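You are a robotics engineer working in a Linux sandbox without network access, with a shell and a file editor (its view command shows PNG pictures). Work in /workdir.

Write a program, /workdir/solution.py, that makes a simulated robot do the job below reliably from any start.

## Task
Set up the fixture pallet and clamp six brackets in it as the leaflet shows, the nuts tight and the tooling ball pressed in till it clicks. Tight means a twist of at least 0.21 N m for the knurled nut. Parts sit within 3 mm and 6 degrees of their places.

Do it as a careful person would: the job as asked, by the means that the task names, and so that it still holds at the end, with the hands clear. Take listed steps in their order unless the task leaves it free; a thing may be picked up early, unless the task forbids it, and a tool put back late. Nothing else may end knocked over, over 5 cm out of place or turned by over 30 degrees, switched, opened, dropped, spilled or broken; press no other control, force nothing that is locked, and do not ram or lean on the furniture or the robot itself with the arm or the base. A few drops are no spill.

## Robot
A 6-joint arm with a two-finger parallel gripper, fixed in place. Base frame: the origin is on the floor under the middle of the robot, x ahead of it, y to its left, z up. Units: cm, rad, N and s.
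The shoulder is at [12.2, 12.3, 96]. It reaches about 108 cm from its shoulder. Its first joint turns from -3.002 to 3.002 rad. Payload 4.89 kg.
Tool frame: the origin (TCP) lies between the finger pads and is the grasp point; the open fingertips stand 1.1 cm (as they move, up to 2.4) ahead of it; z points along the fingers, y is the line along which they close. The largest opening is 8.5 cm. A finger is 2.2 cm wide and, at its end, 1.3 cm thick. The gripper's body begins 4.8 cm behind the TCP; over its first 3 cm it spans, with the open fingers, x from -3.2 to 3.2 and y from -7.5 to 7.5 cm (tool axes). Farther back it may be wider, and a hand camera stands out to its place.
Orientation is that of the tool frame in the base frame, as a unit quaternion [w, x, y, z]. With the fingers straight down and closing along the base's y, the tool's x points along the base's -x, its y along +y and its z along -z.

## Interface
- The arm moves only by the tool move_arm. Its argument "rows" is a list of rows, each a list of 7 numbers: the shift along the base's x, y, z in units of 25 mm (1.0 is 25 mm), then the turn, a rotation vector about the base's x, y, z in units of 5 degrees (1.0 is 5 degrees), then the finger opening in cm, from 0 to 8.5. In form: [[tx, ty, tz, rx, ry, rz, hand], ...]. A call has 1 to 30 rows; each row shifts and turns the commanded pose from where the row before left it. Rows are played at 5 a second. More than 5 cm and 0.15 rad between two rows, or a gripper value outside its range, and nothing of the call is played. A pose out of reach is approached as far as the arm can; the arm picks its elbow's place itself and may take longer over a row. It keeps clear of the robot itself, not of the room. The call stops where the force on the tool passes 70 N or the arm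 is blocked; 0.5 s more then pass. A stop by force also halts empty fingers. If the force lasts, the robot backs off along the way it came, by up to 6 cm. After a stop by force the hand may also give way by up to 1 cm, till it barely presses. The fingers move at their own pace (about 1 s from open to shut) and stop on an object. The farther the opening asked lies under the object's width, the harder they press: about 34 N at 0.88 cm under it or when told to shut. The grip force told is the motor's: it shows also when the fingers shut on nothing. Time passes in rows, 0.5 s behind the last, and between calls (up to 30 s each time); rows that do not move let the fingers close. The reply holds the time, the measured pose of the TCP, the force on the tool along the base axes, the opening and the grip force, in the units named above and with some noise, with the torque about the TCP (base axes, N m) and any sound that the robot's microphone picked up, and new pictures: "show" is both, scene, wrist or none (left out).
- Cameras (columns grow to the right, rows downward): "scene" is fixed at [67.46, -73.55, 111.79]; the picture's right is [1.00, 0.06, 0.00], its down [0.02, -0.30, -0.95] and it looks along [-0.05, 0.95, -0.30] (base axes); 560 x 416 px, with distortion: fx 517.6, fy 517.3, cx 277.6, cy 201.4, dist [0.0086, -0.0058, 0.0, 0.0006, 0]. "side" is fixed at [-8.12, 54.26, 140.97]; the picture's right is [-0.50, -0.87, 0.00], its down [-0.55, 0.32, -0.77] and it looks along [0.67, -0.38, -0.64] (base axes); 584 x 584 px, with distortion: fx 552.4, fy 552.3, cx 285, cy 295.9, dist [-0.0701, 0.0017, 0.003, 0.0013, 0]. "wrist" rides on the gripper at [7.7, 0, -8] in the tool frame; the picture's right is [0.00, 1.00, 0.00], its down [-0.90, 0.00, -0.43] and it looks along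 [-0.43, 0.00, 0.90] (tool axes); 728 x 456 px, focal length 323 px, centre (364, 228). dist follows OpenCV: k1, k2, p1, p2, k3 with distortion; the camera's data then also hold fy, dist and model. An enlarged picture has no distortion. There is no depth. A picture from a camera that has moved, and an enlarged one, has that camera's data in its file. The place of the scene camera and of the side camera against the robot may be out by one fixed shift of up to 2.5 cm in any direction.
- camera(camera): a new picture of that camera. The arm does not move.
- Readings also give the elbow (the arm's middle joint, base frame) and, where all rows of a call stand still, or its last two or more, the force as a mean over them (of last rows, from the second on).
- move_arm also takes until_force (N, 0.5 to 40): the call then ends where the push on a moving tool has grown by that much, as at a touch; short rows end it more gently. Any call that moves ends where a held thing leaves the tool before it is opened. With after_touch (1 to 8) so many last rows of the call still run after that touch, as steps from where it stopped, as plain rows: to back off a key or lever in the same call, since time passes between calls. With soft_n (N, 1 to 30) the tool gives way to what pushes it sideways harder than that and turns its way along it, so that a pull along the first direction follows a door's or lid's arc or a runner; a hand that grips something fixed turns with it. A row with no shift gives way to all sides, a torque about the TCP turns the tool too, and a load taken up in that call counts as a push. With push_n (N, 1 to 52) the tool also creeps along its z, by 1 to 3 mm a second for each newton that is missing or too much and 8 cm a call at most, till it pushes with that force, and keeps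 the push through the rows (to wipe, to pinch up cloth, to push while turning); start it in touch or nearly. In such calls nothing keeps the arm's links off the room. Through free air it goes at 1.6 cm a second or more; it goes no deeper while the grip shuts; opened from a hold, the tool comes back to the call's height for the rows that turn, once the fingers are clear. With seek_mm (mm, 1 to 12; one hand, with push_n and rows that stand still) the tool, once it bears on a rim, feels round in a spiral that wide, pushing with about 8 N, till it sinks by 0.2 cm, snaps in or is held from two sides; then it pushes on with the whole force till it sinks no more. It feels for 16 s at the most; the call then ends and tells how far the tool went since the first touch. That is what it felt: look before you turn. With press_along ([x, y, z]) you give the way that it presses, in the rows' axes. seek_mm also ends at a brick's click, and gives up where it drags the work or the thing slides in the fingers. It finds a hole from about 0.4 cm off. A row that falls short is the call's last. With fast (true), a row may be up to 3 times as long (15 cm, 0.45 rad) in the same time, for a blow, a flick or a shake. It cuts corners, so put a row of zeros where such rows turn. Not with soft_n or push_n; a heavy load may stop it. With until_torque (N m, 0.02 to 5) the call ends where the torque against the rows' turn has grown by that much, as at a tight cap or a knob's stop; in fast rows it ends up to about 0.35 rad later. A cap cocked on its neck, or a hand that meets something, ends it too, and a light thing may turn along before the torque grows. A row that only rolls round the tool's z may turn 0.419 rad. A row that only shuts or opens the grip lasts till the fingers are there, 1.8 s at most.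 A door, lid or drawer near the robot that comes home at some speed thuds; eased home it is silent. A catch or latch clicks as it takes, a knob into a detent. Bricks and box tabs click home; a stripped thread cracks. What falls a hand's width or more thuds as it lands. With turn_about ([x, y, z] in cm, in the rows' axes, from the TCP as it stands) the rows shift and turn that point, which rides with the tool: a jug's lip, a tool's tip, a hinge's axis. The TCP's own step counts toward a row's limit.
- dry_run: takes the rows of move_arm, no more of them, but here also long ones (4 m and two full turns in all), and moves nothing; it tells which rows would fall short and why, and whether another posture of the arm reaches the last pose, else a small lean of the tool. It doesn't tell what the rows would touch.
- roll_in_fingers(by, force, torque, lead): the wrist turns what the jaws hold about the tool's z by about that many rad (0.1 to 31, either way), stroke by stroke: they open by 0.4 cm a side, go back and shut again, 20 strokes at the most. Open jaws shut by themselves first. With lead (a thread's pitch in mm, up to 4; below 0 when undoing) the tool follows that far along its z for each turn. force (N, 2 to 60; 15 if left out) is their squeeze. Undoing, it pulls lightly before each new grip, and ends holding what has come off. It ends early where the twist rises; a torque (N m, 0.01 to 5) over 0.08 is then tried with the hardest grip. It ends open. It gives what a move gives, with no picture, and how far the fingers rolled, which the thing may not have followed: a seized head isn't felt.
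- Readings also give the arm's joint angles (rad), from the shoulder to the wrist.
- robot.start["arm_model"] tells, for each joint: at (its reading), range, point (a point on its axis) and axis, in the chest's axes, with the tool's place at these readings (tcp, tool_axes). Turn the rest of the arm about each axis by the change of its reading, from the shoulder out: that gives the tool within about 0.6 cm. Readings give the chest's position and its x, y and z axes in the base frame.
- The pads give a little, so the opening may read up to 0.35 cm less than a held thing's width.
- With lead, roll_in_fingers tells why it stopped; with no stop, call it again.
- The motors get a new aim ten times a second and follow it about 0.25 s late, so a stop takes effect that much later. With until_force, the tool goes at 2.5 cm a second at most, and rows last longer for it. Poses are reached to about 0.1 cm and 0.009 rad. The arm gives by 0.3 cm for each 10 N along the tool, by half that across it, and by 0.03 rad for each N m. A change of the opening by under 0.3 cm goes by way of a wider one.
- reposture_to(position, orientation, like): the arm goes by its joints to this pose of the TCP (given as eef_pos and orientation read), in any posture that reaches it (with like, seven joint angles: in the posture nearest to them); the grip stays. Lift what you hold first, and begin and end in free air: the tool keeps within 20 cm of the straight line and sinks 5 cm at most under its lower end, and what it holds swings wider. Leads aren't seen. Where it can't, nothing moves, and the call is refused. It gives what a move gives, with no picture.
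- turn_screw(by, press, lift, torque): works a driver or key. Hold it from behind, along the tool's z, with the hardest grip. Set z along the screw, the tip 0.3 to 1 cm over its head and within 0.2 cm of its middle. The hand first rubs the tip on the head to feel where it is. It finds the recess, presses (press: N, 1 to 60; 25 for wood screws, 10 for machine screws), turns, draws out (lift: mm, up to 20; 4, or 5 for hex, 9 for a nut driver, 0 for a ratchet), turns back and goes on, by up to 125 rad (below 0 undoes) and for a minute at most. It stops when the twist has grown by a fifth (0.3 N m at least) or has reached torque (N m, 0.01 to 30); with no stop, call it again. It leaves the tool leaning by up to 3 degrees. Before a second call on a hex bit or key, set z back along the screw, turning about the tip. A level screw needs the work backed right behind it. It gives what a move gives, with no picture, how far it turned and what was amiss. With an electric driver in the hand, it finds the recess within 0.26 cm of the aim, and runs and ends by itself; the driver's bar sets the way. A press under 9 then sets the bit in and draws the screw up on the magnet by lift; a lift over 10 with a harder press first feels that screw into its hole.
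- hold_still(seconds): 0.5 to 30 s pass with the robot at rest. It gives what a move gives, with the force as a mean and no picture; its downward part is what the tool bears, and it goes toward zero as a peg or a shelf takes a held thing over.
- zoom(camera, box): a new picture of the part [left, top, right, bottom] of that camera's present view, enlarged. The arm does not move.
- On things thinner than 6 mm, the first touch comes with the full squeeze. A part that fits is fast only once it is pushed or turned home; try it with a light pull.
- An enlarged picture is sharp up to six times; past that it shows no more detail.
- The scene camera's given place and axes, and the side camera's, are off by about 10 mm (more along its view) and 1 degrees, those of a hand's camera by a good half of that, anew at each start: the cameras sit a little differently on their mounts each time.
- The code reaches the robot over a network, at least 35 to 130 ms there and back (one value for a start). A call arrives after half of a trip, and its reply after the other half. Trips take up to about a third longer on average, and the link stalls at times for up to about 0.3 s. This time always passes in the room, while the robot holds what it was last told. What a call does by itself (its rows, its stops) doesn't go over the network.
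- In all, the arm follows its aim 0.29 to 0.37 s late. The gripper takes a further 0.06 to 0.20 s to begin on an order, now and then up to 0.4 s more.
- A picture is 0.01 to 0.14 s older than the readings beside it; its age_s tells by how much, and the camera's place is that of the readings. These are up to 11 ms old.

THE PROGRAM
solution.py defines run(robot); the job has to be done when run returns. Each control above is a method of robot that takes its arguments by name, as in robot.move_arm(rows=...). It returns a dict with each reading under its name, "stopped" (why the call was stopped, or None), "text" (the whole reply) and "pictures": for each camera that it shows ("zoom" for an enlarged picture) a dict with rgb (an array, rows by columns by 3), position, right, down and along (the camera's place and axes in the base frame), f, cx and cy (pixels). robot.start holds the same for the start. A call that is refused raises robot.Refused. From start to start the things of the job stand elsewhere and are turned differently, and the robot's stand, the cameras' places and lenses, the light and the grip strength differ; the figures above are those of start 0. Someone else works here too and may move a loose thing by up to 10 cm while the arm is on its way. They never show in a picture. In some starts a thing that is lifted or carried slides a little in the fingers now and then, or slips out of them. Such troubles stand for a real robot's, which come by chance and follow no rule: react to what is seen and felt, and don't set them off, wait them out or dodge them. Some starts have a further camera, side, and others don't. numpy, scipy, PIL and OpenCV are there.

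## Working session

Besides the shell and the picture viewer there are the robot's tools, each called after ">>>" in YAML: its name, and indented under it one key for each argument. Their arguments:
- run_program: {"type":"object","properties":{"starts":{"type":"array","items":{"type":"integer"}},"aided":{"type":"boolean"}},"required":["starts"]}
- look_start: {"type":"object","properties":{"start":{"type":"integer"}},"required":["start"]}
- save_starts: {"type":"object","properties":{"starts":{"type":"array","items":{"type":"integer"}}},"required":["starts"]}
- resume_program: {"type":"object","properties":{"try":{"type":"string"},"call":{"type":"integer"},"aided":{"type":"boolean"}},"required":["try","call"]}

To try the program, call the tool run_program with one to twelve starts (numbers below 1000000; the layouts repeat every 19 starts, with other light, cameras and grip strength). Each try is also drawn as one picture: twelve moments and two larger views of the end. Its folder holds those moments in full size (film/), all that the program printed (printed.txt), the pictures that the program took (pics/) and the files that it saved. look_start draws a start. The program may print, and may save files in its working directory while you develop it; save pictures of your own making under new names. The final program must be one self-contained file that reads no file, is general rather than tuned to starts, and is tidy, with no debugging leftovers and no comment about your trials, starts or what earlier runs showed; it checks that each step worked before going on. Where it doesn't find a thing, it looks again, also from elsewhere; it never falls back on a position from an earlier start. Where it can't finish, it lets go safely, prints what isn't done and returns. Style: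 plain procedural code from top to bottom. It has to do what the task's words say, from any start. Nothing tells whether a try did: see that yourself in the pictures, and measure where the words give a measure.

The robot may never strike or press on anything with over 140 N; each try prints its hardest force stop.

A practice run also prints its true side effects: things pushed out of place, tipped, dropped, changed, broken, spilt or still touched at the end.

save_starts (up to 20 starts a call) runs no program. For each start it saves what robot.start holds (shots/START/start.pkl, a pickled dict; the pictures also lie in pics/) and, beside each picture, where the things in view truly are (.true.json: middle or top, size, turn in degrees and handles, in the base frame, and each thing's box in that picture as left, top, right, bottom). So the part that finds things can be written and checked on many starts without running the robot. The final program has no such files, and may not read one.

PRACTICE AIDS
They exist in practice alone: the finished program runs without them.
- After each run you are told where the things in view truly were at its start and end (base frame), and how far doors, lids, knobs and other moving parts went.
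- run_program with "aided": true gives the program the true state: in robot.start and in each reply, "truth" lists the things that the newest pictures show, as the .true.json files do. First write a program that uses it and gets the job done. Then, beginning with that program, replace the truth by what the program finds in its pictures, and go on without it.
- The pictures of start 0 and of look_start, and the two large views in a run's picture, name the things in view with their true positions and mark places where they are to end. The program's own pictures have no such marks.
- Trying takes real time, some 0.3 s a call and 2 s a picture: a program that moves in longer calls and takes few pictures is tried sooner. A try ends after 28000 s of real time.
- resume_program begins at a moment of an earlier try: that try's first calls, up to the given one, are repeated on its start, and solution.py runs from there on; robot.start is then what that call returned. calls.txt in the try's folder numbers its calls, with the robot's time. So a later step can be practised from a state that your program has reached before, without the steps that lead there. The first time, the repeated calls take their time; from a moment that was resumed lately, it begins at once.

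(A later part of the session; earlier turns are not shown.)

```bash
cd /workdir; cat src/d_arm* src/e_pallet*
```

```text
# ---------------------------------------------------------------- the arm and the hand

OPEN = 8.5
LOW_WAY, HIGH_WAY = 6.3, 12.0   # above the bench: the hand and its load clear any loose part, or the full pallet
CAMERA_PITCH = np.radians(25.5)
CAMERA_MOUNT = make_pose((7.7, 0, -8), (0, -CAMERA_PITCH, 0)) @ flat_pose(0, 0, 0, np.pi / 2)


def finger_reach(gap):
    """How far the fingertips stand ahead of the TCP: they swing on 5.7 cm links."""
    return 2.4 - 5.715 + np.sqrt(5.715 ** 2 - (gap / 2 - 0.62) ** 2)


def hand_pieces(gap):
    """The corners of the hand's convex pieces, in the tool frame."""
    tip, half = finger_reach(gap), gap / 2
    inner, outer = (half + 0.65, tip - 4.35), (half + 2.44, tip - 5.0)

    def rounded(*pivots):
        return [(y + 0.7 * np.cos(a), z + 0.7 * np.sin(a)) for y, z in pivots for a in np.arange(8) * np.pi / 4]

    shapes = [(1.15, [(half - 0.03, tip + 0.04), (half + 0.8, tip + 0.04), (half + 0.8, tip - 3.8), (half - 0.03, tip - 3.8)]),
              (0.8, [(half + 0.7, tip - 0.1), (half + 1.4, tip - 0.7), (half + 1.7, tip - 3.8), (half + 0.7, tip - 3.8)]),
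              (0.8, rounded(inner, outer)), (2.0, rounded((1.27, -7.65), inner)), (1.4, rounded((6.7, -3.9), (6.2, -8.7)))]
    pieces = [np.array([(x, side * y, z) for y, z in shape for x in (-width, width)])
              for width, shape in shapes for side in (-1, 1)]
    return pieces + [np.array(rectangle(-1.4, 1.4, -2.5, 2.5, -4.8) + rectangle(-3.3, 3.3, -4.4, 4.4, -7.0)
                              + rectangle(-3.8, 3.8, -4.4, 4.4, -14))]


@lru_cache
def hand_points(gap):
    """Points on the fingers, the hand, the camera, the box opposite it and the wrist, to test for room."""
    pieces, tip = hand_pieces(gap), finger_reach(gap)
    tips = [np.array(block(-1.1, 1.1, side * gap / 2, side * (gap / 2 + 1.3), tip - 1, tip)) for side in (-1, 1)]
    backs = [np.linspace((x, side * (gap / 2 + 1.4), tip - 0.7), (x, side * (gap / 2 + 3.15), tip - 4.7), 6)
             for x in (-0.8, 0, 0.8) for side in (-1, 1)]
    body = [np.array(corners) for corners in (block(3, 10.5, -5, 5, -13, -6.3), block(-7.5, -3, -3.5, 3.5, -15, -8),
                                              block(-5.5, 5.5, -5.5, 5.5, -30, -15))]
    return np.vstack([points_on(tips + backs + pieces[:4], 0.4), points_on(pieces[4:] + body, 1.0)])


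def tool_pose(position, heading, lean=0.0):
    """Fingers down, with the hand camera facing along heading; lean swings the fingers that way."""
    return flat_pose(*position, heading) @ make_pose(turn=(0, np.pi - lean, 0))


def arm_lengths(start):
    arm = start["arm_model"]
    points, axes = np.array(arm["point"]), np.array(arm["axis"])
    flat = points - np.outer((points - points[0]) @ axes[1], axes[1])
    return {"shoulder": points[0] + start["chest position"], "offset": (points[6] - points[0]) @ axes[1],
            "limbs": np.linalg.norm(flat[3] - flat[1]) + np.linalg.norm(flat[4] - flat[3]),
            "wrist": np.linalg.norm(np.cross(flat[6] - flat[4], axes[6])),
            "hand": (np.array(arm["tcp"]) - points[5]) @ axes[6], "roll": arm["range"][6][1]}


def wrist_frame(cell, pose):
    """For a tool pose: the forearm's end as seen from the shoulder, and the ways across the arm and along the wrist."""
    arm = cell["arm"]
    centre = pose[:3, 3] - arm["hand"] * pose[:3, 2] - arm["shoulder"]
    bearing = np.arctan2(centre[1], centre[0]) - np.arcsin(min(1.0, arm["offset"] / np.hypot(*centre[:2])))
    across = np.array([-np.sin(bearing), np.cos(bearing), 0])
    outward = unit(np.cross(pose[:3, 2], across))
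    return centre - arm["wrist"] * outward, across, outward


def posture(cell, pose):
    """For a tool pose: the length that the arm has to spare, and the angle of its last joint."""
    end, across, outward = wrist_frame(cell, pose)
    spare = cell["arm"]["limbs"] - np.linalg.norm(end - cell["arm"]["offset"] * across)
    return spare, np.arctan2(outward @ pose[:3, 1], -outward @ pose[:3, 0])


def forearm_points(cell, pose):
    """Points under the forearm's end, which comes low when the tool leans far."""
    end, across, _ = wrist_frame(cell, pose)
    steps = [(a, b, c) for a in (4, -2, -8, -14, -19) for b, c in ((0, -6), (4.5, -4), (-4.5, -4), (-12, -2))]
    return cell["arm"]["shoulder"] + end + np.array(steps) @ np.array([across, np.cross(across, UP), UP])


def reachable(cell, pose, spare=1.0):
    length, roll = posture(cell, pose)
    return length > spare and abs(roll) < cell["arm"]["roll"] - 0.1


def bearing_of(cell, point):
    """The direction from the arm's axis to a point."""
    away = np.asarray(point[:2]) - cell["arm"]["shoulder"][:2]
    return np.arctan2(away[1], away[0])


def note(cell, reply):
    """Keep a reply's readings."""
    w, x, y, z = reply["orientation"]
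    cell["tool"] = make_pose(reply["eef_pos"], Rotation.from_quat([x, y, z, w]).as_rotvec())
    cell["reply"], cell["gap"] = reply, reply["finger_gap"]
    cell["heard"] += "".join(line for line in reply["text"].splitlines() if line.startswith("heard"))
    return reply


def rows_between(cell, start, goal, stride):
    """Poses from start to goal; the hand rolls the way round that its last joint allows."""
    first, last = posture(cell, start)[1], posture(cell, goal)[1]
    roll = last - first
    swing = turn_of(goal @ flat_pose(0, 0, 0, -roll) @ inverse(start))
    if abs(roll) < 0.5:
        roll, swing = 0.0, turn_of(goal @ inverse(start))
    shift = goal[:3, 3] - start[:3, 3]
    count = int(max(1, np.ceil(np.linalg.norm(shift) / stride), np.ceil((abs(roll) + np.linalg.norm(swing)) / 0.14)))
    poses = []
    for share in np.arange(1, count + 1) / count:
        pose = make_pose(turn=share * swing) @ start @ flat_pose(0, 0, 0, share * roll)
        pose[:3, 3] = start[:3, 3] + share * shift
        poses.append(pose)
    return poses


def move(cell, goals, opening=None, stride=4.0, rest=0, **options):
    """Move the tool through the goal poses; gives the reason if the move was stopped."""
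    if opening is not None:
        cell["opening"] = float(np.clip(opening, 0, OPEN))
    poses = [cell["aim"]]
    for goal in goals:
        if np.abs(goal - poses[-1]).max() > 1e-4:
            poses += rows_between(cell, poses[-1], goal, stride)
    poses += poses[-1:] * rest
    for first in range(0, len(poses) - 1, 30):
        part = poses[first:first + 31]
        rows = [[*((b[:3, 3] - a[:3, 3]) / 2.5).tolist(), *(np.degrees(turn_of(b @ inverse(a))) / 5).tolist(),
                 cell["opening"]] for a, b in zip(part, part[1:])]
        reply = note(cell, cell["robot"].move_arm(rows=rows, show="none", **options))
        cell["aim"] = part[-1]
        if reply["stopped"] or np.abs(difference(cell["aim"], cell["tool"]) * (1, 1, 1, 15, 15, 15)).max() > 0.3:
            cell["aim"] = cell["tool"]
        if reply["stopped"]:
            return reply["stopped"]
    return None


def settle(cell, goal):
    """Correct what the readings show to be left of the way to the goal."""
    for _ in range(5):
        miss = difference(goal, cell["tool"])
        if (np.abs(miss) < (0.06, 0.06, 0.1, 0.008, 0.008, 0.008)).all():
            return
        cell["aim"] = shifted(goal, -0.7 * miss)
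        if move(cell, [goal], rest=1, until_force=10):
            return


def clear_height(cell, heights, pose):
    """How high the tool has to be for the hand and its load to pass over a map of heights."""
    points, grasp = [hand_points(OPEN), hand_points(0.0)], cell["grasp"]
    if grasp:
        points.append(apply(grasp["held"], POINTS[grasp["kind"]]))
    points = apply(pose, np.vstack(points))
    above = points[:, 2] - cell["bench"]
    lift = (np.maximum(grid_values(cell, heights, points) + 2, LOW_WAY) - above).max()
    return pose[2, 3] + max(0.0, min(lift, HIGH_WAY - above.min()))


def travel(cell, goal, opening=None):
    """Go to a pose over whatever stands on the way; behind the pallet, by the leaflet, go straight in and out."""
    path, corners = [cell["aim"]], []
    if span(path[0][:3, 3], goal[:3, 3]) > 10:
        behind = [max(0.0, apply(inverse(cell["pallet"]), pose[:3, 3])[1] - 16) for pose in (path[0], goal)]
        corners = [flat_pose(*(-far * cell["pallet"][:3, 1])) @ pose for far, pose in zip(behind, (path[0], goal)) if far > 0]
    for corner in corners + [goal]:
        path += rows_between(cell, path[-1], corner, 3.5)
    heights = cv2.dilate(np.max([known_heights(cell), cell["others"]], 0), disc(int(3 / GRID)))
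    needed, steps = np.array([clear_height(cell, heights, pose) for pose in path]), np.arange(len(path))
    levels = (needed - 2.0 * (np.abs(steps - steps[:, None]) - 1).clip(0)).max(1)
    path = [raised(pose, level - pose[2, 3]) for pose, level in zip(path, levels)]
    return move(cell, path[:1], opening, 2.5) or move(cell, path, stride=4.5) or move(cell, [goal], stride=2.5, rest=1)


# ---------------------------------------------------------------- the hand camera

def add_screens(view, pieces):
    """Note the things that stand in a picture's way."""
    view["screens"] = view.get("screens", []) + [solid_of(corners) for corners in pieces]
    view["unscreened"] = view.get("unscreened", True) & ~silhouette(view, pieces, 3)
    view.setdefault("clear", view["unscreened"])


def make_view(cell, picture, on_hand=True):
    axes = Rotation.from_matrix(np.array([picture["right"], picture["down"], picture["along"]]).T)
    told = make_pose(picture["position"], axes.as_rotvec())
    view = {"rgb": np.ascontiguousarray(picture["rgb"]), "f": picture["f"], "pose": told,
            "centre": np.array([picture["cx"], picture["cy"]]) - 0.5, "gains": cell["gains"]}
    if on_hand:
        view["tool"] = flat_pose(*cell["offset"]) @ told @ inverse(CAMERA_MOUNT)
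        view["pose"] = view["tool"] @ cell["mount"]
        add_screens(view, [apply(view["tool"], corners) for corners in hand_pieces(cell["gap"])])
    return view


def wide_view(cell):
    return make_view(cell, cell["robot"].camera(camera="wrist")["pictures"]["wrist"])


def close_view(cell, point, radius):
    """An enlarged picture that shows radius round a point."""
    lens = dict(cell["lens"], pose=cell["tool"] @ cell["mount"])
    height, width = lens["rgb"].shape[:2]
    half = np.clip(radius * pixels_per_cm(lens, flat_pose(*point)), height / 12, height / 2) * np.array([width / height, 1])
    middle = np.clip(project(lens, point), half, (width, height) - half)
    box = [int(round(edge)) for edge in (*(middle - half), *(middle + half))]
    return make_view(cell, cell["robot"].zoom(camera="wrist", box=box)["pictures"]["zoom"])


def looking_at(point, distance, heading, lean):
    """The tool pose that puts a point in the middle of the hand camera's picture."""
    pose = tool_pose((0, 0, 0), heading, lean)
    pose[:3, 3] = np.asarray(point) - apply(pose @ CAMERA_MOUNT, (0, 0, distance))
    return pose


def viewpoint(cell, point, distance, lean, turn=0.0):
    """A pose that looks at a point from the robot's side, turned aside; it leans out where the arm is too short."""
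    for share in np.linspace(0, 1, 25):
        heading = bearing_of(cell, point) + turn * (1 - 0.8 * share)
        pose = looking_at(point, distance, heading, lean + share * (0.9 - lean))
        if reachable(cell, pose, 2):
            break
    return pose


def open_cell(robot):
    """The state that all steps share."""
    start = robot.start
    cell = {"robot": robot, "arm": arm_lengths(start), "mount": CAMERA_MOUNT, "offset": np.zeros(3), "gains": None,
            "opening": OPEN, "grasp": None, "heard": "", "placed": [], "loose": [], "surveys": 0,
            "others": np.full(GRID_SHAPE, HIGH_WAY, np.float32)}
    note(cell, start)
    cell["aim"] = cell["tool"]
    cell["offset"] = cell["tool"][:3, 3] - make_view(cell, start["pictures"]["wrist"])["tool"][:3, 3]
    cell["lens"] = make_view(cell, start["pictures"]["wrist"])
    return cell


# ---------------------------------------------------------------- colours

def balance(picture):
    """The gains that give the green bench in a picture its usual colour and brightness."""
    rgb = cv2.blur(picture, (5, 5)).reshape(-1, 3)[::7].astype(float)
    greenness = 1 - (rgb[:, 0] + rgb[:, 2] + 16) / (2 * rgb[:, 1] + 16)
    bench = rgb[(greenness > 0.09) & (greenness < 0.25) & (rgb[:, 1] > 70) & (rgb[:, 1] >= rgb.max(1))]
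    return np.array([128, 157, 136]) / np.median(bench, 0) if len(bench) > 500 else np.ones(3)


def colours(view):
    """Masks of the picture's colours."""
    if "colours" not in view:
        gains = balance(view["rgb"]) if view["gains"] is None else view["gains"]
        rgb = cv2.GaussianBlur((view["rgb"] * gains).astype(np.float32), (0, 0), 0.7)
        red, green, blue = (rgb[..., k] + 8 for k in range(3))
        masks = {"green": (green > 1.08 * red) & (green > 1.04 * blue) & (green > 0.55 * (red + blue)) & (green > 65),
                 "blue": (red < np.where(blue > 145, 0.9, 0.66) * blue) & (green < 1.02 * blue) & (blue > 75),
                 "red": (green < np.where(red > 200, 0.8, 0.62) * red) & (green - blue < 0.3 * (red - green)) & (red > 35),
                 "orange": (blue < 0.52 * red) & (green - blue >= 0.2 * red) & (red > green) & (red > 45)}
        masks["grey"] = ~(masks["green"] | masks["blue"] | masks["red"] | masks["orange"])
        masks["light"] = masks["grey"] & (green > 122)
        masks["dark"] = masks["grey"] & (green < 140)
        even = cv2.morphologyEx(green, cv2.MORPH_GRADIENT, disc(1)) < 0.11 * green
        masks["bare"] = (masks["green"] | masks["blue"]) & even
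        masks["shiny"] = ~(masks["bare"] | masks["red"] | masks["orange"])
        view["colours"] = masks
    return view["colours"]


# ---------------------------------------------------------------- finding the pallet and calibrating the camera

def spot_pallet(cell, view):
    """The pallet's pose in a picture taken from high above, or None."""
    eye, scale = view["pose"][:3, 3], 3
    ticks = np.arange(-70 * scale, 70 * scale) / scale
    ground = np.stack([*np.meshgrid(eye[0] + ticks, eye[1] + ticks), np.full((len(ticks),) * 2, BENCH_HEIGHT + 2.2)], -1)
    grey = mask_at(view, colours(view)["grey"], ground).astype(np.uint8)
    fits = [(0.6, None)]
    for width in (2, 4):
        plates = cv2.morphologyEx(cv2.medianBlur(grey, 7), cv2.MORPH_OPEN, disc(width * scale))
        for contour in cv2.findContours(plates, cv2.RETR_EXTERNAL, cv2.CHAIN_APPROX_SIMPLE)[0]:
            (u, v), sides, angle = cv2.minAreaRect(contour)
            if not (26 < max(sides) / scale < 44 and 10 < min(sides) / scale < 19):
                continue
            middle = ground[int(v), int(u)]
            yaw = np.radians(angle if sides[0] > sides[1] else angle + 90)
            if np.sin(bearing_of(cell, middle) - yaw) < 0:
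                yaw += np.pi
            for size in (1.0, (PALLET[3] - PALLET[2]) * scale / min(sides)):
                pose = flat_pose(*(eye + size * (middle - eye)), yaw) @ flat_pose(*-MODELS["pallet"]["middle"])
                pose = search([view], MODELS["pallet"], pose, 4, np.radians(np.arange(-8, 9, 2)), 0.3)[1]
                pose = refine([view], MODELS["pallet"], pose, (2, 2, 3, 0.05), (1.2, 0.8, 0.6, 0.4, 0.3))
                fits.append((agreement(view, MODELS["pallet"], pose, 0.2), pose))
    return best_of(fits)[1]


def find_pallet(cell):
    """Look down where the scene camera shows the orange nests, then all along the space in front of the robot."""
    scene = make_view(cell, cell["robot"].start["pictures"]["scene"], on_hand=False)
    rows, columns = np.nonzero(cv2.erode(colours(scene)["orange"].astype(np.uint8), disc(1)))
    places = [cell["tool"][:2, 3]] + [62 * np.array([np.cos(a), np.sin(a)]) for a in (0.4, 0.0, 0.8, -0.4, 1.2, -0.8)]
    if len(rows) > 30:
        places.insert(0, np.median(on_plane(scene, np.stack([columns, rows], 1), BENCH_HEIGHT + 1.2), 0)[:2])
    for place in places:
        place = place * np.clip(np.hypot(*place) - 8, 48, 66) / np.hypot(*place)
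        move(cell, [looking_at((*place, BENCH_HEIGHT), 52, bearing_of(cell, place), -CAMERA_PITCH)], OPEN, rest=1)
        view = wide_view(cell)
        pose = spot_pallet(cell, view)
        if pose is not None:
            cell["gains"] = balance(view["rgb"])
            return pose
    return None


def calibrate(cell, pallet):
    """Fit the pallet's pose and the hand camera's true mount to pictures from several sides; True if they agree."""
    model, views, marks, gaps = MODELS["pallet"], [], [], []
    corners = np.array(rectangle(-10, 10, -4, 6, 0) + [(x, 0, STUD_TOP) for x in STUDS])
    for x, distance, heading, lean, radius in ((0, 36, 0, -0.6, 12), (0, 30, 0, 0.35, 11), (4.8, 22, 1.3, 0, 9),
                                               (4.8, 19, 0, 0, 7), (-1, 22, -1.4, 0, 9)):
        point = apply(pallet, (x, 1.2, 2))
        move(cell, [looking_at(point, distance, yaw_of(pallet) + np.pi / 2 + heading, lean)], rest=2)
        view = close_view(cell, point, radius)
        pose = search([view], model, pallet, 2.5, np.radians([-2, -1, 0, 1, 2]), 0.2)[1]
        pose = refine([view], model, pose, (1, 1, 2, 0.02, 0.02, 0.02), (0.8, 0.6, 0.4, 0.3, 0.2, 0.1))
        gaps.append(cell["tool"][:3, 3] - view["tool"][:3, 3])
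        if agreement(view, model, pose, 0.08) > 0.55:
            views.append(view)
            marks.append(project(view, apply(pose, corners)))
    if len(views) < 4:
        return False

    def scene_of(values):
        mount = cell["mount"] @ make_pose(values[4:7], values[7:])
        return [(dict(view, pose=view["tool"] @ mount), shifted(pallet, values[:4])) for view in views]

    def misses(values):
        return np.concatenate([(project(view, apply(pose, corners)) - mark).ravel()
                               for (view, pose), mark in zip(scene_of(values), marks)])

    rough = least_squares(misses, np.zeros(10), loss="soft_l1").x
    values = rough + fit_edges(model, lambda v: scene_of(rough + v), [1, 1, 1, 0.05, 1, 1, 1, 0.03, 0.03, 0.03],
                               (0.25, 0.15, 0.1, 0.07, 0.07))
    if np.median([agreement(view, model, pose, 0.08) for view, pose in scene_of(values)]) < 0.65:
        return False
    cell["pallet"] = flat_pose(*np.mean(gaps, 0)) @ shifted(pallet, values[:4])
    cell["offset"] = cell["offset"] + np.mean(gaps, 0)
    cell["mount"] = cell["mount"] @ make_pose(values[4:7], values[7:])
    cell["bench"] = cell["pallet"][2, 3] + PALLET[4]
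    return True
```

```bash
cd /workdir; cat src/f_survey*
```

```text
# ---------------------------------------------------------------- the map of the bench

GRID, GRID_CORNER, GRID_SHAPE = 0.4, (-68, -22), (190, 320)


def bench_grid(cell, height):
    """Points at a height above the bench, in rows and columns along the pallet's axes."""
    y, x = GRID * np.indices(GRID_SHAPE)
    return apply(cell["pallet"], np.stack([x, y, np.full(GRID_SHAPE, height)], -1) + (*GRID_CORNER, PALLET[4]))


def grid_index(cell, points):
    """The columns and rows of the grid under some points."""
    return np.rint((apply(inverse(cell["pallet"]), points)[..., :2] - GRID_CORNER) / GRID).astype(np.int32)


def grid_values(cell, grid, points):
    """The values of a map, or of a stack of maps, under some points."""
    columns, rows = np.moveaxis(grid_index(cell, points), -1, 0)
    return grid[..., rows.clip(0, GRID_SHAPE[0] - 1), columns.clip(0, GRID_SHAPE[1] - 1)]


def colour_share(views, points, names):
    """For each point, the share of the pictures showing it that have one of these colours there."""
    votes = seen = 0.0
    for view in views:
        clear = view["clear"]
        votes = votes + mask_at(view, clear & np.any([colours(view)[name] for name in names], 0), points)
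        seen = seen + mask_at(view, clear, points)
    return (votes / np.maximum(seen, 1)).astype(np.float32)


def bench_area(cell, views):
    """The cells of the grid that lie on the green bench, whatever stands on them."""
    green = (colour_share(views, bench_grid(cell, 0), ["green"]) > 0.6).astype(np.uint8)
    green = cv2.morphologyEx(green, cv2.MORPH_OPEN, disc(5))
    area = np.zeros_like(green)
    if green.any():
        cv2.fillConvexPoly(area, cv2.convexHull(cv2.findNonZero(green)), 1)
    return area


def known_things(cell, but=None):
    """The kinds and poses of the pallet, the parts on it and the loose parts, save one."""
    loose = [(part["kind"], part["pose"]) for part in cell["loose"] if part is not but]
    return [("pallet", cell["pallet"])] + cell["placed"] + loose


def pieces_of(things):
    return [apply(pose, corners) for kind, pose in things for corners in MODELS[kind]["pieces"]]


def known_heights(cell, but=None):
    """How high the known things stand on each cell, without a part and without the stud that it may hang on."""
    heights = np.zeros(GRID_SHAPE, np.float32)
    for corners in sorted(pieces_of(known_things(cell, but)), key=lambda corners: corners[:, 2].max()):
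        top = corners[:, 2].max()
        if but is None or span(corners.mean(0), but["pose"][:3, 3]) > 0.6 or top < but["pose"][2, 3] + 0.3:
            cv2.fillConvexPoly(heights, cv2.convexHull(grid_index(cell, corners)), top - cell["bench"])
    return heights


def without(cell, heights, kind, pose):
    """A map of heights with a part taken out of it, and with what the part lies on cut down to below it."""
    floor, footprint = underside(kind, pose) - cell["bench"], np.zeros(GRID_SHAPE, np.uint8)
    for corners in pieces_of([(kind, pose)]):
        cv2.fillConvexPoly(footprint, cv2.convexHull(grid_index(cell, corners)), 1)
    footprint = cv2.dilate(footprint, disc(2 if floor < 0.6 else 12))
    return np.where(footprint, np.minimum(heights, np.float32(max(0.0, floor - 0.6))), heights)


def other_heights(cell, views):
    """How high anything else may stand on each cell: space is free where bare bench or a lower part shows through."""
    things, area = known_things(cell), cell["area"]
    filled = np.maximum.accumulate(area.any(1)[:, None] | (area > 0), 0)
    heights, levels = np.zeros(GRID_SHAPE, np.float32), (0.2, 0.7, 1.3, 2, 3, 4, 5.5, 7, 9, 12, 16, 22)
    for level, above in zip(levels, levels[1:]):
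        points = bench_grid(cell, level)
        lower = [corners for corners in pieces_of(things) if corners[:, 2].max() < cell["bench"] + level]
        for view in views:
            through = (colours(view)["bare"] | silhouette(view, lower, 4)) & view["clear"]
            filled[filled] = ~mask_at(view, through, points[filled])
        heights[filled] = above
    for kind, pose in things:
        heights = without(cell, heights, kind, pose)
    return cv2.morphologyEx(heights, cv2.MORPH_OPEN, np.ones((2, 2), np.uint8))


def blue_heights(cell, views):
    """The blue things, which look as bare as the bench: the tray's rim and the blue sample."""
    blue = (colour_share(views, bench_grid(cell, 1.2), ["blue"]) > 0.4) & (cv2.erode(cell["area"], disc(3)) > 0)
    blue, heights = cv2.erode(blue.astype(np.uint8), disc(1)), np.zeros(GRID_SHAPE, np.float32)
    for contour in cv2.findContours(blue, cv2.RETR_EXTERNAL, cv2.CHAIN_APPROX_SIMPLE)[0]:
        hull = cv2.convexHull(contour)
        if cv2.contourArea(hull) * GRID ** 2 > 100:
            cv2.polylines(heights, [hull], True, 2.0, 2)
        elif cv2.contourArea(hull) * GRID ** 2 > 3:
            cv2.polylines(heights, [hull], True, 3.8, 5)
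    return heights


# ---------------------------------------------------------------- finding the loose parts

COUNT = {"nest": 3, "nut": 3, "strap": 3, "bracket": 6, "holder": 1, "washer": 3, "ball": 1}    # the easiest to see first
COLOUR = {"nest": "orange", "bracket": "light", "strap": "dark", "washer": "grey", "nut": "red", "ball": "shiny",
          "holder": "grey"}
SURE, LIKELY, POSSIBLE = 0.7, 0.55, 0.33    # likenesses in the pictures of the whole bench
PLAIN_TO_SEE = {"nest": 0.65, "bracket": 0.55, "strap": 0.6, "washer": 0.66, "nut": 0.52, "ball": 0.55,
                "holder": 0.6}    # likenesses from close by
FLOORS = {"washer": (1.7, 0.8, 0.0)}    # above the bench: on a peg, on the pegs' plate, on the bench


def new_part(kind, pose, moves=0):
    """A loose part, with the grasps that failed on it and the number of times that it has been moved."""
    return {"kind": kind, "pose": pose, "tried": [], "moves": moves}


def forget(cell, part):
    cell["loose"] = [other for other in cell["loose"] if other is not part]


def still_needed(cell):
    return {kind: count - sum(kind == other for other, _ in cell["placed"]) for kind, count in COUNT.items()}


def lacking(cell, kind):
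    return sum(other == kind for other, _ in known_things(cell)) < COUNT[kind]


def body_points(model):
    """Points well inside a model's outline."""
    points = np.vstack([edge[0] for edge in model["edges"]])
    return model["middle"] + 0.7 * (points[::len(points) // 60 + 1] - model["middle"])


def best_views(views, model, pose, count):
    """The pictures that show a part whole and largest."""
    points = apply(pose, model["middle"] + 1.6 * (body_points(model) - model["middle"]))
    shown = [mask_at(view, view["clear"], points).mean() for view in views]
    order = sorted(range(len(views)), key=lambda k: -shown[k] ** 3 * pixels_per_cm(views[k], pose))
    return [views[k] for k in order[:count] if shown[k] > max(0.5, 0.85 * max(shown))]


def likeness(views, kind, pose, slack):
    """From 0 to 1: how well the pictures show this part at this pose, by its edges and its colour."""
    model = MODELS[kind]
    points = apply(pose, body_points(model))
    tinted = np.mean([colour_share([view], points, [COLOUR[kind]]).mean() for view in views])
    return np.mean([agreement(view, model, pose, slack) for view in views]) * min(1.0, tinted / 0.6)


def fit_near(views, kind, place):
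    """The upright part of a kind that suits the pictures best near a place: (likeness, pose)."""
    model = MODELS[kind]
    pose = flat_pose(*(place - model["middle"]))
    chosen = best_views(views, model, pose, 3 if kind in ROUND else 2)
    if not chosen:
        return 0.0, pose
    turns = np.radians(np.arange(0, 180, 6 if kind == "nest" else 9))
    score, pose = search(chosen, model, pose, *((1.6, [0], 0.12) if kind in ROUND else (3.0, turns, 0.3)))
    if score < 0.22:
        return 0.0, pose
    chosen = best_views(views, model, pose, 3) or chosen
    pose = refine(chosen, model, pose, (0.5, 0.5, 0.3, 1e-4 if kind in ROUND else 0.1), (0.5, 0.3, 0.2))
    return likeness(chosen, kind, pose, 0.12), pose


def find_parts(cell, views):
    """What looks like an upright part of a kind that is still needed: (likeness, kind, pose), the likeliest first."""
    foot = bench_grid(cell, 0)
    x, y = np.moveaxis(apply(inverse(cell["pallet"]), foot)[..., :2], -1, 0)
    room = (cell["area"] > 0) & ((np.abs(x) > PALLET[1]) | (y < PALLET[2]) | (y > PALLET[3]))
    things = room & (colour_share(views, foot, ["green", "blue"]) < 0.3)
    bulky = cv2.morphologyEx(things.astype(np.uint8), cv2.MORPH_OPEN, disc(int(4.5 / GRID)), borderValue=0)
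    room = cv2.erode(room.astype(np.uint8), disc(2))
    prior = room * (1 - cv2.dilate(bulky, disc(3))) * (1.3 - cv2.GaussianBlur(things.astype(np.float32), (0, 0), 2 / GRID))
    parts = []
    for kind, count in still_needed(cell).items():
        found, size = [], np.array(SIZE[kind][:2])
        for floor in FLOORS.get(kind, (0.0,)):
            points = bench_grid(cell, floor + MODELS[kind]["middle"][2])
            share = cv2.GaussianBlur(colour_share(views, points, [COLOUR[kind]]), (0, 0), 0.25 * size.min() / GRID)
            merit = (share > (0.7 if kind in ROUND else 0.55)) * share * (prior + room * (kind in ("nest", "nut")))
            while merit.max() > 0 and sum(score > SURE for score, _ in found) < count:
                place = points.reshape(-1, 3)[merit.argmax()]
                merit[np.hypot(*np.moveaxis(points - place, -1, 0)[:2]) < (1.5 if kind in ROUND else 2.6)] = 0
                score, pose = fit_near(views, kind, place)
                pose = raised(pose, max(0.0, cell["bench"] - pose[2, 3]))
                rivals = [item for item in found if span(pose[:3, 3], item[1][:3, 3]) < 0.8 * size.min()]
                if score > max([POSSIBLE] + [item[0] for item in rivals]):
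                    found = [item for item in found if all(item is not rival for rival in rivals)] + [(score, pose)]
                if score > LIKELY:
                    covered = (np.abs(apply(inverse(pose), foot)[..., :2]) < size / 2 + 0.5).all(-1)
                    merit[covered] = prior[covered] = 0
        parts += [(score, kind, pose) for score, pose in found]
    return sorted(parts, key=lambda item: -item[0])


def with_ends_told(view, pose):
    """A bracket's pose, turned end for end if the picture shows its side and the bores there the other way round."""
    other, sight = pose @ flat_pose(0, 0, 0, np.pi), unit(view["pose"][:3, 3] - pose[:3, 3])
    gain = agreement(view, MODELS["bores"], other, 0.06) - agreement(view, MODELS["bores"], pose, 0.06)
    return other if gain > 0.1 and abs(sight @ pose[:3, 0]) > 0.25 else pose


def look_closely(cell, kind, pose):
    """Measure a loose part from just above it; gives its pose, or None if it is not there."""
    model, fits, level = MODELS[kind], [], abs(pose[2, 2]) > 0.99
    view = close_view(cell, middle_of(kind, pose), max(SIZE[kind]) / 2 + 1.4)
    turns = [0] if kind in ROUND and level else np.radians(np.arange(-12, 13, 3))
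    for number, start in enumerate([pose, turned_over(kind, pose)] if kind in ("strap", "nut") and level else [pose]):
        fit = search([view], model, start, 1.2, turns, 0.08)[1]
        fit = refine([view], model, fit, (0.3, 0.3, 0.1, 0.05 if len(turns) > 1 else 1e-4), (0.3, 0.2, 0.1, 0.06))
        chamfers = agreement(view, MODELS["chamfers"], fit, 0.06) if kind == "strap" else 0.0
        fits.append((likeness([view], kind, fit, 0.05) + 0.4 * chamfers - 0.04 * number, fit))
    pose = best_of(fits)[1]
    if likeness([view], kind, pose, 0.05) < PLAIN_TO_SEE[kind] - 0.12 * (not upright(pose)):
        return None
    if underside(kind, pose) < cell["bench"] + 0.15:
        pose = raised(pose, cell["bench"] - underside(kind, pose))
        pose = refine([view], model, pose, (0.3, 0.3, 1e-4, 1e-4), (0.1, 0.06))
    return with_ends_told(view, pose) if kind == "bracket" else pose


def survey(cell):
    """Look over the whole bench, each time from other places, and map it; gives the pictures."""
    views, (dx, dy, distance) = [], ((0, 0, 38), (7, 5, 33), (-6, -4, 33), (3, 9, 42))[cell["surveys"] % 4]
    for x, y, lean in ((-42, 5, -0.35), (-15, 5, -0.35), (10, 5, -0.35), (30, 5, -0.35),
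                       (30, 27, 0.05), (8, 27, 0.05), (-16, 27, 0.05), (-42, 27, 0.05)):
        pose = viewpoint(cell, apply(cell["pallet"], (x + dx, y + dy, PALLET[4])), distance, lean + 0.02 * dy * (y > 10))
        if views:
            move(cell, [pose], 0, rest=2)
        else:
            travel(cell, pose, 0)
        views.append(wide_view(cell))
    cell["surveys"] += 1
    cell["area"] = bench_area(cell, views)
    cell["loose"] = [part for part in cell["loose"] if not upright(part["pose"]) or on_pallet(cell, part)]
    tall = cv2.erode(other_heights(cell, views), disc(4)) > 9
    for score, kind, pose in find_parts(cell, views):
        if not lacking(cell, kind) or any(span(part["pose"][:3, 3], pose[:3, 3]) < 2 for part in cell["loose"]):
            continue
        if score < SURE:
            out_of_sight = grid_values(cell, tall, pose[:3, 3]) or travel(cell, viewpoint(cell, middle_of(kind, pose), 22, 0))
            pose = None if out_of_sight else look_closely(cell, kind, pose)
        if pose is not None:
            cell["loose"].append(new_part(kind, pose))
    cell["others"], cell["blue"] = other_heights(cell, views), blue_heights(cell, views)
    cell.setdefault("fixtures", cv2.dilate(cell["others"], disc(3)) > 0)
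    return views


def on_pallet(cell, part):
    local = apply(inverse(cell["pallet"]) @ part["pose"], POINTS[part["kind"]])
    return bool(((np.abs(local[:, 0]) < PALLET[1]) & (local[:, 1] > PALLET[2]) & (local[:, 1] < PALLET[3])).any())


# ---------------------------------------------------------------- finding a part that has fallen or been moved

def focus_on(cell, view, kind):
    """The view with only those edges left that have the kind's colour and belong to nothing known or bulky."""
    things, masks = known_things(cell), colours(view)
    scale = view["f"] / (view["pose"][2, 3] - cell["bench"])
    strange = ~(masks["green"] | masks["blue"] | silhouette(view, pieces_of(things), 3))
    depth = cv2.distanceTransform(cv2.medianBlur(strange.astype(np.uint8), 5), cv2.DIST_L2, 5)
    limit = (0.5 * sorted(SIZE[kind])[1] + 1.8) * scale
    slight = cv2.distanceTransform((depth < limit).astype(np.uint8), cv2.DIST_L2, 5) > limit + 4
    focus = cv2.dilate(masks[COLOUR[kind]].astype(np.uint8), disc(3)) * (view["clear"] & slight)
    for other, pose in things:
        for pixel in seen_edges(view, MODELS[other], pose)[1]:
            cv2.circle(focus, pixel.round().astype(int).tolist(), int(0.14 * pixels_per_cm(view, pose)) + 1, 0, -1)
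    return dict(view, focus=focus.astype(np.float32))


def look_round(cell, place, distance, radius):
    """Pictures of a place from three sides."""
    views, by_leaflet = [], apply(inverse(cell["pallet"]), place)[1] > 14
    for turn, lean in ((0.0, -0.1 if by_leaflet else -CAMERA_PITCH), (-1.0, 0.15), (1.0, 0.15)):
        travel(cell, viewpoint(cell, place, distance, lean, turn), OPEN)
        views.append(close_view(cell, place, radius))
    return views


def attitudes(kind):
    """Ways in which a part may lie, about 15 degrees apart, with its middle at the origin."""
    for tilt in np.radians(np.arange(0, 181, 15)):
        count = 1 if kind in ROUND else max(1, 2 * round(6 * np.sin(tilt)))
        for spin in np.arange(count) * np.pi / count:
            yield make_pose(turn=(0, tilt, 0)) @ flat_pose(0, 0, 0, spin) @ flat_pose(*-MODELS[kind]["middle"])


def fit_any_way_up(cell, views, kind, place, radius):
    """The part of a kind, lying any way up within radius of a place, that suits the pictures best: (likeness, pose)."""
    model, step, guesses, fits = MODELS[kind], 0.06 * max(SIZE[kind]), [], [(0.0, flat_pose(*place))]
    sharp = [focus_on(cell, view, kind) for view in views]
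    heights = cv2.dilate(np.maximum(known_heights(cell), 2.0), disc(3))

    def may_rest(pose):
        support = grid_values(cell, heights, apply(pose, POINTS[kind])).max()
        return -0.5 < underside(kind, pose) - cell["bench"] < support + 0.5

    for lying in attitudes(kind):
        turns = np.arange(1 if kind in ROUND and abs(lying[2, 2]) > 0.99 else 24) * np.pi / 12
        on_bench = flat_pose(*place[:2], cell["bench"] - underside(kind, lying)) @ lying
        starts = [search(sharp[:1], model, flat_pose(*place) @ lying, radius, turns, step)[1]]
        if np.abs(lying[2, :3]).max() > 0.96:
            starts.append(search(sharp, model, on_bench, radius, turns, step)[1])
        for pose in starts:
            shifts = np.arange(-5, 5, step / 2)[:, None] * unit(middle_of(kind, pose) - views[0]["pose"][:3, 3])
            shifts = shifts[underside(kind, pose) + shifts[:, 2] > cell["bench"] - 0.5]
            if len(shifts):
                scores = sum(slide_scores(view, model, pose, shifts, step) * len(seen_edges(view, model, pose)[0]) ** 0.5
                             for view in sharp)
                guesses.append((scores.max(), flat_pose(*shifts[scores.argmax()]) @ pose))
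    for _, pose in sorted(guesses, key=lambda item: -item[0])[:20]:
        pose = refine(views, model, pose, (0.6, 0.6, 0.6, 0.2, 0.2, 0.2), step * np.array([2, 1.5, 1, 0.7, 0.5, 0.3]))
        if may_rest(pose):
            fits.append((likeness(sharp, kind, pose, 0.07), pose))
    return best_of(fits)


def hunt(cell, kind, place):
    """Look round a place for a part, first from afar and then from close by, and note it; True if one is there."""
    place = np.array([place[0], place[1], cell["bench"] + 3])
    score, pose = fit_any_way_up(cell, look_round(cell, place, 31, 14), kind, place, 12)
    if score > 0.25:
        place = middle_of(kind, pose)
        score, pose = fit_any_way_up(cell, look_round(cell, place, 24, max(SIZE[kind]) / 2 + 2.5), kind, place, 2)
    if score < 0.46:
        return False
    if kind == "washer" and pose[2, 2] < 0:
        pose = turned_over(kind, pose)
    if pose[2, 2] > 0.998:
        pose = resting_pose(kind, pose, -UP, pose[2, 3])
    pose = raised(pose, max(0.0, cell["bench"] - underside(kind, pose)))
    cell["loose"] = [part for part in cell["loose"] if span(part["pose"][:3, 3], pose[:3, 3]) > 1.5] + [new_part(kind, pose)]
    return True


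def search_bench(cell, kind):
    """Survey the bench again; while parts of a kind are lacking, look closer at whatever is new or has their colour."""
    points = bench_grid(cell, 1.2)
    share = colour_share(survey(cell), points, [COLOUR[kind]]) * (cell["others"] > 0) * cell["area"]
    merit = cv2.GaussianBlur((share * (1.2 - cell["fixtures"])).astype(np.float32), (0, 0), 0.8 / GRID)
    for _ in range(2):
        if lacking(cell, kind):
            place = points.reshape(-1, 3)[merit.argmax()]
            merit[np.linalg.norm(points - place, axis=2) < 9] = 0
            hunt(cell, kind, place)
```

```bash
cd /workdir; cat src/g_pick*
```

```text
# ---------------------------------------------------------------- choosing a grasp

# A grip: the hand's possible headings in the part's frame, the part's width between the fingers, the grip's middle,
# how far the fingertips go past that middle, how low on the part they may go, and whether it can be fitted so.
ALONG_X, ALONG_Y, ANY = np.array([0, np.pi]), np.array([-0.5, 0.5]) * np.pi, np.arange(24) * np.pi / 12
BOSS_FLATS = (np.arange(8) + 0.5) * np.pi / 4
GRIPS = {"nest": [(BOSS_FLATS, 1.7, (0, 0, 2.4), 1.05, 1.32, True), (ANY, 1.75, (0, 0, 2.4), 1.05, 1.32, False),
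                  (ALONG_X, 7.76, (0, 0, 0.7), 0.6, 0.12, False)],
         "bracket": [(ALONG_X, 5.8, (0, 0, 3.44), 1.7, 0.9, True), (ALONG_X, 5.8, (0, 0, 3.44), 0.85, 0.9, True),
                     (ALONG_Y, 0.8, (0, 0, 3.3), 2.0, 0.9, False), (ALONG_X, 6.58, (0, 0, 0.55), 0.6, 0.12, False)],
         "strap": [(ALONG_X, 2.78, (0, 0, 0.6), 0.48, 0.12, True), (ALONG_Y, 7.6, (0, 0, 0.55), 0.6, 0.12, False),
                   (ALONG_X, 2.78, (1.6, 0, 0.6), 0.48, 0.12, False), (ALONG_X, 2.78, (-1.6, 0, 0.6), 0.48, 0.12, False)],
         "washer": [(ANY, 2.37, (0, 0, 0.3), 0.75, -0.45, True)],
         "nut": [(ANY, 2.95, (0, 0, 1.2), 1.03, 0.15, True)],
         "ball": [(ANY, 1.57, (0, 0, 1.9), 0.46, 1.42, True)]}
# Besides its underside, the sides on which a part can lie halfway through being turned over.
SIDES = {"nest": [(1, 0, 0), (-1, 0, 0)], "bracket": [(0.985, 0, 0.173), (-0.985, 0, 0.173)],
         "strap": [(0, 1, 0), (0, -1, 0)], "washer": [], "nut": [(1, 0, 0), (-1, 0, 0)], "ball": [(1, 0, 0), (-1, 0, 0)]}
LEANS = np.radians([0, 10, 20, 30, 38, 45, -10, -20, -30, -40, -50, -57])
FINGER_HALF = 1.1
STAND_OFF = 5.5


def obstacle_maps(cell, part=None):
    """Height maps of what stands round a part, with several margins, and the cost of reaching into each."""
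    known, others = known_heights(cell, part), cell["others"]
    if part:
        others = without(cell, others, part["kind"], part["pose"])
    maps = [known, cv2.dilate(known, disc(1)), cv2.dilate(known, disc(3)),
            cv2.erode(others, disc(3)), others, cv2.dilate(others, disc(2)), cell["blue"], cv2.dilate(cell["blue"], disc(1))]
    return np.array(maps), np.array([6, 2, 0.3, 3, 1.5, 0.3, 3, 1])


def clash(cell, maps, tool, gaps):
    """The cost of having the hand at a pose, with its fingers at each of some gaps."""
    points = np.vstack([apply(tool, hand_points(gap)) for gap in gaps] + [forearm_points(cell, tool)])
    above = points[:, 2] - cell["bench"]
    depths = (grid_values(cell, maps[0], points) - above).max(1).clip(0)
    return 100.0 * (above.min() < 0.03) + maps[1] @ np.log2(1 + 2 * depths)


def placings(cell, kind, target, held):
    """The ways round that the part may sit at its target and the arm can put it there, the easiest first."""
    poses = [target @ flat_pose(0, 0, 0, turn) for turn in ((0,) if kind == "bracket" else (0, np.pi))]
    poses = [pose for pose in poses if reachable(cell, raised(pose, 9) @ inverse(held), 0.5)]
    return sorted(poses, key=lambda pose: abs(posture(cell, pose @ inverse(held))[1]))


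def resting_side(kind, held):
    """The side, underside first, on which a held part can be stood down without the hand touching; or None."""
    body = hand_points(OPEN)[hand_points(OPEN)[:, 2] < -3]
    for side in np.array([-UP] + SIDES[kind]):
        down = held[:3, :3] @ side
        if down[2] > 0.5 and abs(down[1]) < 0.3 and (body @ down).max() < (apply(held, POINTS[kind]) @ down).max() - 0.1:
            return side
    return None


def finger_place(past, floors, asides):
    """How well the fingers cover a grip's middle, how far they go past it and how far they shift along their width.

    They keep above some floors, each given by its depth under that middle and by the fingers' lean on it.
    """
    places = []
    for aside in asides:
        depth = min([past] + [(height - FINGER_HALF * abs(np.sin(lean)) - aside * np.sin(lean)) / np.cos(lean)
                              for height, lean in floors if np.cos(lean) > 0.1])
        places.append((min(depth, FINGER_HALF - abs(aside)) - 0.01 * abs(aside), depth, aside))
    return max(places)


def grasp_options(cell, part):
    """Every way to take a part as it lies, with a first cost that leaves its surroundings aside."""
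    kind, pose, options = part["kind"], part["pose"], []
    if kind in ROUND:
        bearing = bearing_of(cell, pose[:3, 3])
        front = (0.02 * np.cos(bearing), 0.02 * np.sin(bearing), 1) @ pose[:3, :3]
        pose = pose @ flat_pose(0, 0, 0, np.arctan2(front[1], front[0]))
    on_peg = kind == "washer" and 1.4 < pose[2, 3] - cell["bench"] < 2.0
    floor = underside(kind, pose) + (-0.48 if on_peg else 0.12)
    for number, (headings, width, middle, past, lowest, fit) in enumerate(GRIPS[kind]):
        for heading in headings:
            frame = pose @ flat_pose(*middle, heading)
            plumb, cant = np.arctan2(-frame[2, 0], frame[2, 2]), abs(frame[2, 1])
            if cant > 0.6:
                continue
            for swing in np.unique(np.r_[0, plumb + LEANS].round(3)):
                lean = wrap(swing - plumb)
                floors = [(frame[2, 3] - floor - cant * width / 2, lean), (middle[2] - lowest, swing)]
                cover, depth, aside = finger_place(past, floors, (0,) if swing == 0 else (0, -0.35, 0.35, -0.7, 0.7))
                if abs(lean) > 1.01 or cover < 0.02 or (lowest > 0.5 and abs(wrap(swing)) > 1.6):
                    continue
                tool = frame @ tool_pose((0, 0, 0), 0, swing) @ flat_pose(aside, 0, depth - finger_reach(width))
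                held = inverse(tool) @ (pose @ flat_pose(0, 0, 0, heading) if kind in ROUND else pose)
                options.append({"cost": 0.3 * number + abs(lean) + cant + 3 * max(0.0, 0.17 - cover), "kind": kind,
                                "tool": tool, "held": held, "width": width, "fit": fit and swing == 0})
    return options


def plan_grasp(cell, part, target, maps):
    """The cheapest grasp of a part, or None; a grasp that is not fit for placing serves to move or turn it first."""
    best, detour = {"cost": 50.0}, 1 + part["moves"]
    options = grasp_options(cell, part)
    for grasp in sorted(options, key=lambda grasp: grasp["cost"] + 2 * detour * (not grasp["fit"])):
        tool, cost = grasp["tool"], grasp["cost"]
        if cost + 2 * detour * (not grasp["fit"]) > best["cost"]:
            break
        if not (reachable(cell, tool, 0.6) and reachable(cell, raised(tool, 3), 0.3)):
            continue
        fit = grasp["fit"] and bool(placings(cell, part["kind"], target, grasp["held"]))
        if not fit:
            side = resting_side(part["kind"], grasp["held"])
            cost += 100 if side is None else detour * (2 if side[2] == -1 else 5)
        cost += 0.04 * abs(posture(cell, tool)[1])
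        cost += 0.08 * np.linalg.norm(difference(tool, cell["tool"])[3:]) * (span(tool[:3, 3], cell["tool"][:3, 3]) < 6)
        cost += 4.0 * sum((np.abs(difference(tool, other)) < (0.6, 0.6, 0.4, 0.3, 0.3, 0.3)).all() for other in part["tried"])
        for room, extra in ((1.5, 0.0), (0.7, 0.35)):
            if cost + extra < best["cost"]:
                opening = min(OPEN, grasp["width"] + room)
                total = cost + extra + clash(cell, maps, tool, (opening, grasp["width"]))
                if total < best["cost"]:
                    best = dict(grasp, cost=total, fit=fit, opening=opening, part=part)
    return best if "tool" in best else None


def easiest_part(cell, kind, target):
    """The loose part of a kind to take next: one that is in the way on the pallet, else the easiest; or None."""
    choices = [(-np.inf, None)]
    for part in cell["loose"]:
        grasp = part["kind"] == kind and plan_grasp(cell, part, target, obstacle_maps(cell, part))
        if grasp:
            choices.append((30 * on_pallet(cell, part) + 2 * part["moves"] - grasp["cost"], part))
    return best_of(choices)[1]


# ---------------------------------------------------------------- picking a part up and standing it down

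def backed_off(cell, tool):
    """The pose from which a grasp is approached."""
    for distance in (STAND_OFF, 4.0):
        pose = tool @ flat_pose(0, 0, -distance)
        if reachable(cell, pose, 0.3):
            break
    return pose


def let_go(cell, opening):
    cell["grasp"] = None
    move(cell, [], opening, rest=3)
    move(cell, [backed_off(cell, cell["aim"])], stride=1.5, rest=1)


def holding(cell):
    return cell["gap"] > 0.3 and cell["reply"]["grip_force"] > 8


def holding_well(cell):
    return holding(cell) and -0.4 < cell["gap"] - cell["grasp"]["width"] < 0.3


def close_on(cell, grasp):
    """Go down round a part and shut the fingers; True if they hold it as planned, else they let go again."""
    tool = grasp["tool"]
    move(cell, [tool @ flat_pose(0, 0, -4.5)], grasp["opening"], rest=1)
    for _ in range(2):
        if not move(cell, [tool @ flat_pose(0, 0, -0.6)], stride=0.5, until_force=6):
            move(cell, [tool], stride=0.2, rest=1, until_force=6)
        if np.linalg.norm(difference(tool, cell["tool"])[:3]) < 0.4:
            settle(cell, tool)
            move(cell, [], 0, rest=2)
            cell["grasp"] = dict(grasp, held=inverse(cell["tool"]) @ tool @ grasp["held"])
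            if holding_well(cell):
                return True
            break
    let_go(cell, grasp["opening"])
    return False


def pick(cell, part, target):
    """Look at a part from above, take it and lift it; True if it came up in the fingers."""
    kind, hover = part["kind"], np.eye(4)
    for _ in range(4):
        grasp = plan_grasp(cell, part, target, obstacle_maps(cell, part))
        if grasp is None:
            return False
        if (np.abs(difference(grasp["tool"], hover)) < (1.5, 1.5, 1.5, 0.3, 0.3, 0.3)).all():
            break
        hover = grasp["tool"]
        if travel(cell, backed_off(cell, hover), grasp["opening"]):
            part["tried"].append(hover)
            return False
        seen = look_closely(cell, kind, part["pose"])
        if seen is None:
            forget(cell, part)
            hunt(cell, kind, part["pose"][:3, 3])
            return False
        part["pose"] = seen
    else:
        return False
    if not close_on(cell, grasp):
        part["tried"].append(grasp["tool"])
        return False
    forget(cell, part)
    cell["others"] = without(cell, cell["others"], kind, part["pose"])
    if move(cell, [raised(cell["aim"], 3)], stride=0.5, until_force=25) and holding(cell):
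        move(cell, [grasp["tool"]], stride=0.5, until_force=6)
        let_go(cell, grasp["opening"])
        part["tried"].append(grasp["tool"])
        cell["loose"].append(part)
        return False
    return holding(cell)


def measure_held(cell):
    """Measure how the part lies in the fingers, in which it may have slid or swung; False if it is not held well."""
    if not holding_well(cell):
        return False
    grasp = cell["grasp"]
    kind, fits, down = grasp["kind"], [(0.4, None)], -cell["tool"][2, :3]
    view = close_view(cell, middle_of(kind, cell["tool"] @ grasp["held"]) - 0.4 * UP, max(SIZE[kind]) / 2 + 1.0)
    for pitch, twist in [(0, 0), (-0.15, 0), (0.15, 0)] + [(0, -0.1), (0, 0.1)] * (kind == "nest"):
        for slide in (0, 0.3, 0.6, 0.9, 1.2, -0.3, -0.6):
            start = shifted(grasp["held"], np.r_[slide * down, 0, pitch, twist])
            held = shifted(start, fit_edges(MODELS[kind], lambda v: [(view, view["tool"] @ shifted(start, v))],
                                            (0.3, 0.2, 0.3, 0.02, 0.08, 0.03), (0.35, 0.25, 0.15, 0.08, 0.05)))
            fits.append((agreement(view, MODELS[kind], view["tool"] @ held, 0.04), held))
            if fits[-1][0] > 0.7:
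                break
        if best_of(fits)[0] > 0.6:
            break
    if best_of(fits)[1] is not None:
        grasp["held"] = inverse(cell["tool"]) @ view["tool"] @ best_of(fits)[1]
    return True


def choose_spot(cell, target):
    """A pose on free bench for the held part, from which it can be taken well; else the pose that it came from."""
    grasp, maps = cell["grasp"], obstacle_maps(cell)
    kind, side = grasp["kind"], resting_side(grasp["kind"], grasp["held"])
    rest = resting_pose(kind, cell["tool"] @ grasp["held"], -UP if side is None else side, 0)
    rest = flat_pose(*-middle_of(kind, rest)[:2], 0) @ rest
    free = (maps[0][[0, 4, 6]].max(0) == 0) * cv2.erode(cell["area"], disc(3))
    room = GRID * cv2.distanceTransform(free, cv2.DIST_L2, 5)
    spots = np.array([spot for spot in bench_grid(cell, 0)[::4, ::4][room[::4, ::4] > 1]
                      if reachable(cell, tool_pose(spot + 8 * UP, bearing_of(cell, spot)), 3)]).reshape(-1, 3)
    options = []
    for turn in np.arange(-6, 6) * np.pi / 6:
        turned = flat_pose(0, 0, 0, turn) @ rest
        spare = grid_values(cell, room, spots[:, None] + apply(turned, POINTS[kind])).min(1, initial=4.0)
        options += [(3 / clear + 0.015 * span(spot, cell["tool"][:3, 3]) + 0.05 * abs(turn), flat_pose(*spot) @ turned)
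                    for spot, clear in zip(spots, spare) if clear > 0.5]
    best, plans = (40.0, grasp["tool"] @ grasp["held"]), 0
    for cost, place in sorted(options, key=lambda item: item[0]):
        tool = place @ inverse(grasp["held"])
        if cost > best[0] or plans > 50:
            break
        if reachable(cell, tool) and reachable(cell, backed_off(cell, tool)):
            cost += clash(cell, maps, raised(tool, 0.6), (grasp["opening"],))
            if cost < best[0]:
                later, plans = plan_grasp(cell, new_part(kind, place), target, maps), plans + 1
                best = min(best, (cost + (later["cost"] if later else 50), place), key=lambda item: item[0])
    return best[1]


def set_down(cell, target):
    """Stand the held part down where it is easy to take again, and note it there."""
    grasp, place = cell["grasp"], choose_spot(cell, target)
    travel(cell, raised(place, 2.5) @ inverse(grasp["held"]))
    if not holding(cell):
        return
    measure_held(cell)
    if not move(cell, [raised(place, 1) @ inverse(grasp["held"])], stride=0.5, until_force=6):
        move(cell, [raised(place, -0.3) @ inverse(grasp["held"])], stride=0.15, until_force=4)
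    let_go(cell, grasp["opening"])
    cell["loose"].append(new_part(grasp["kind"], place, grasp["part"]["moves"] + 1))
```

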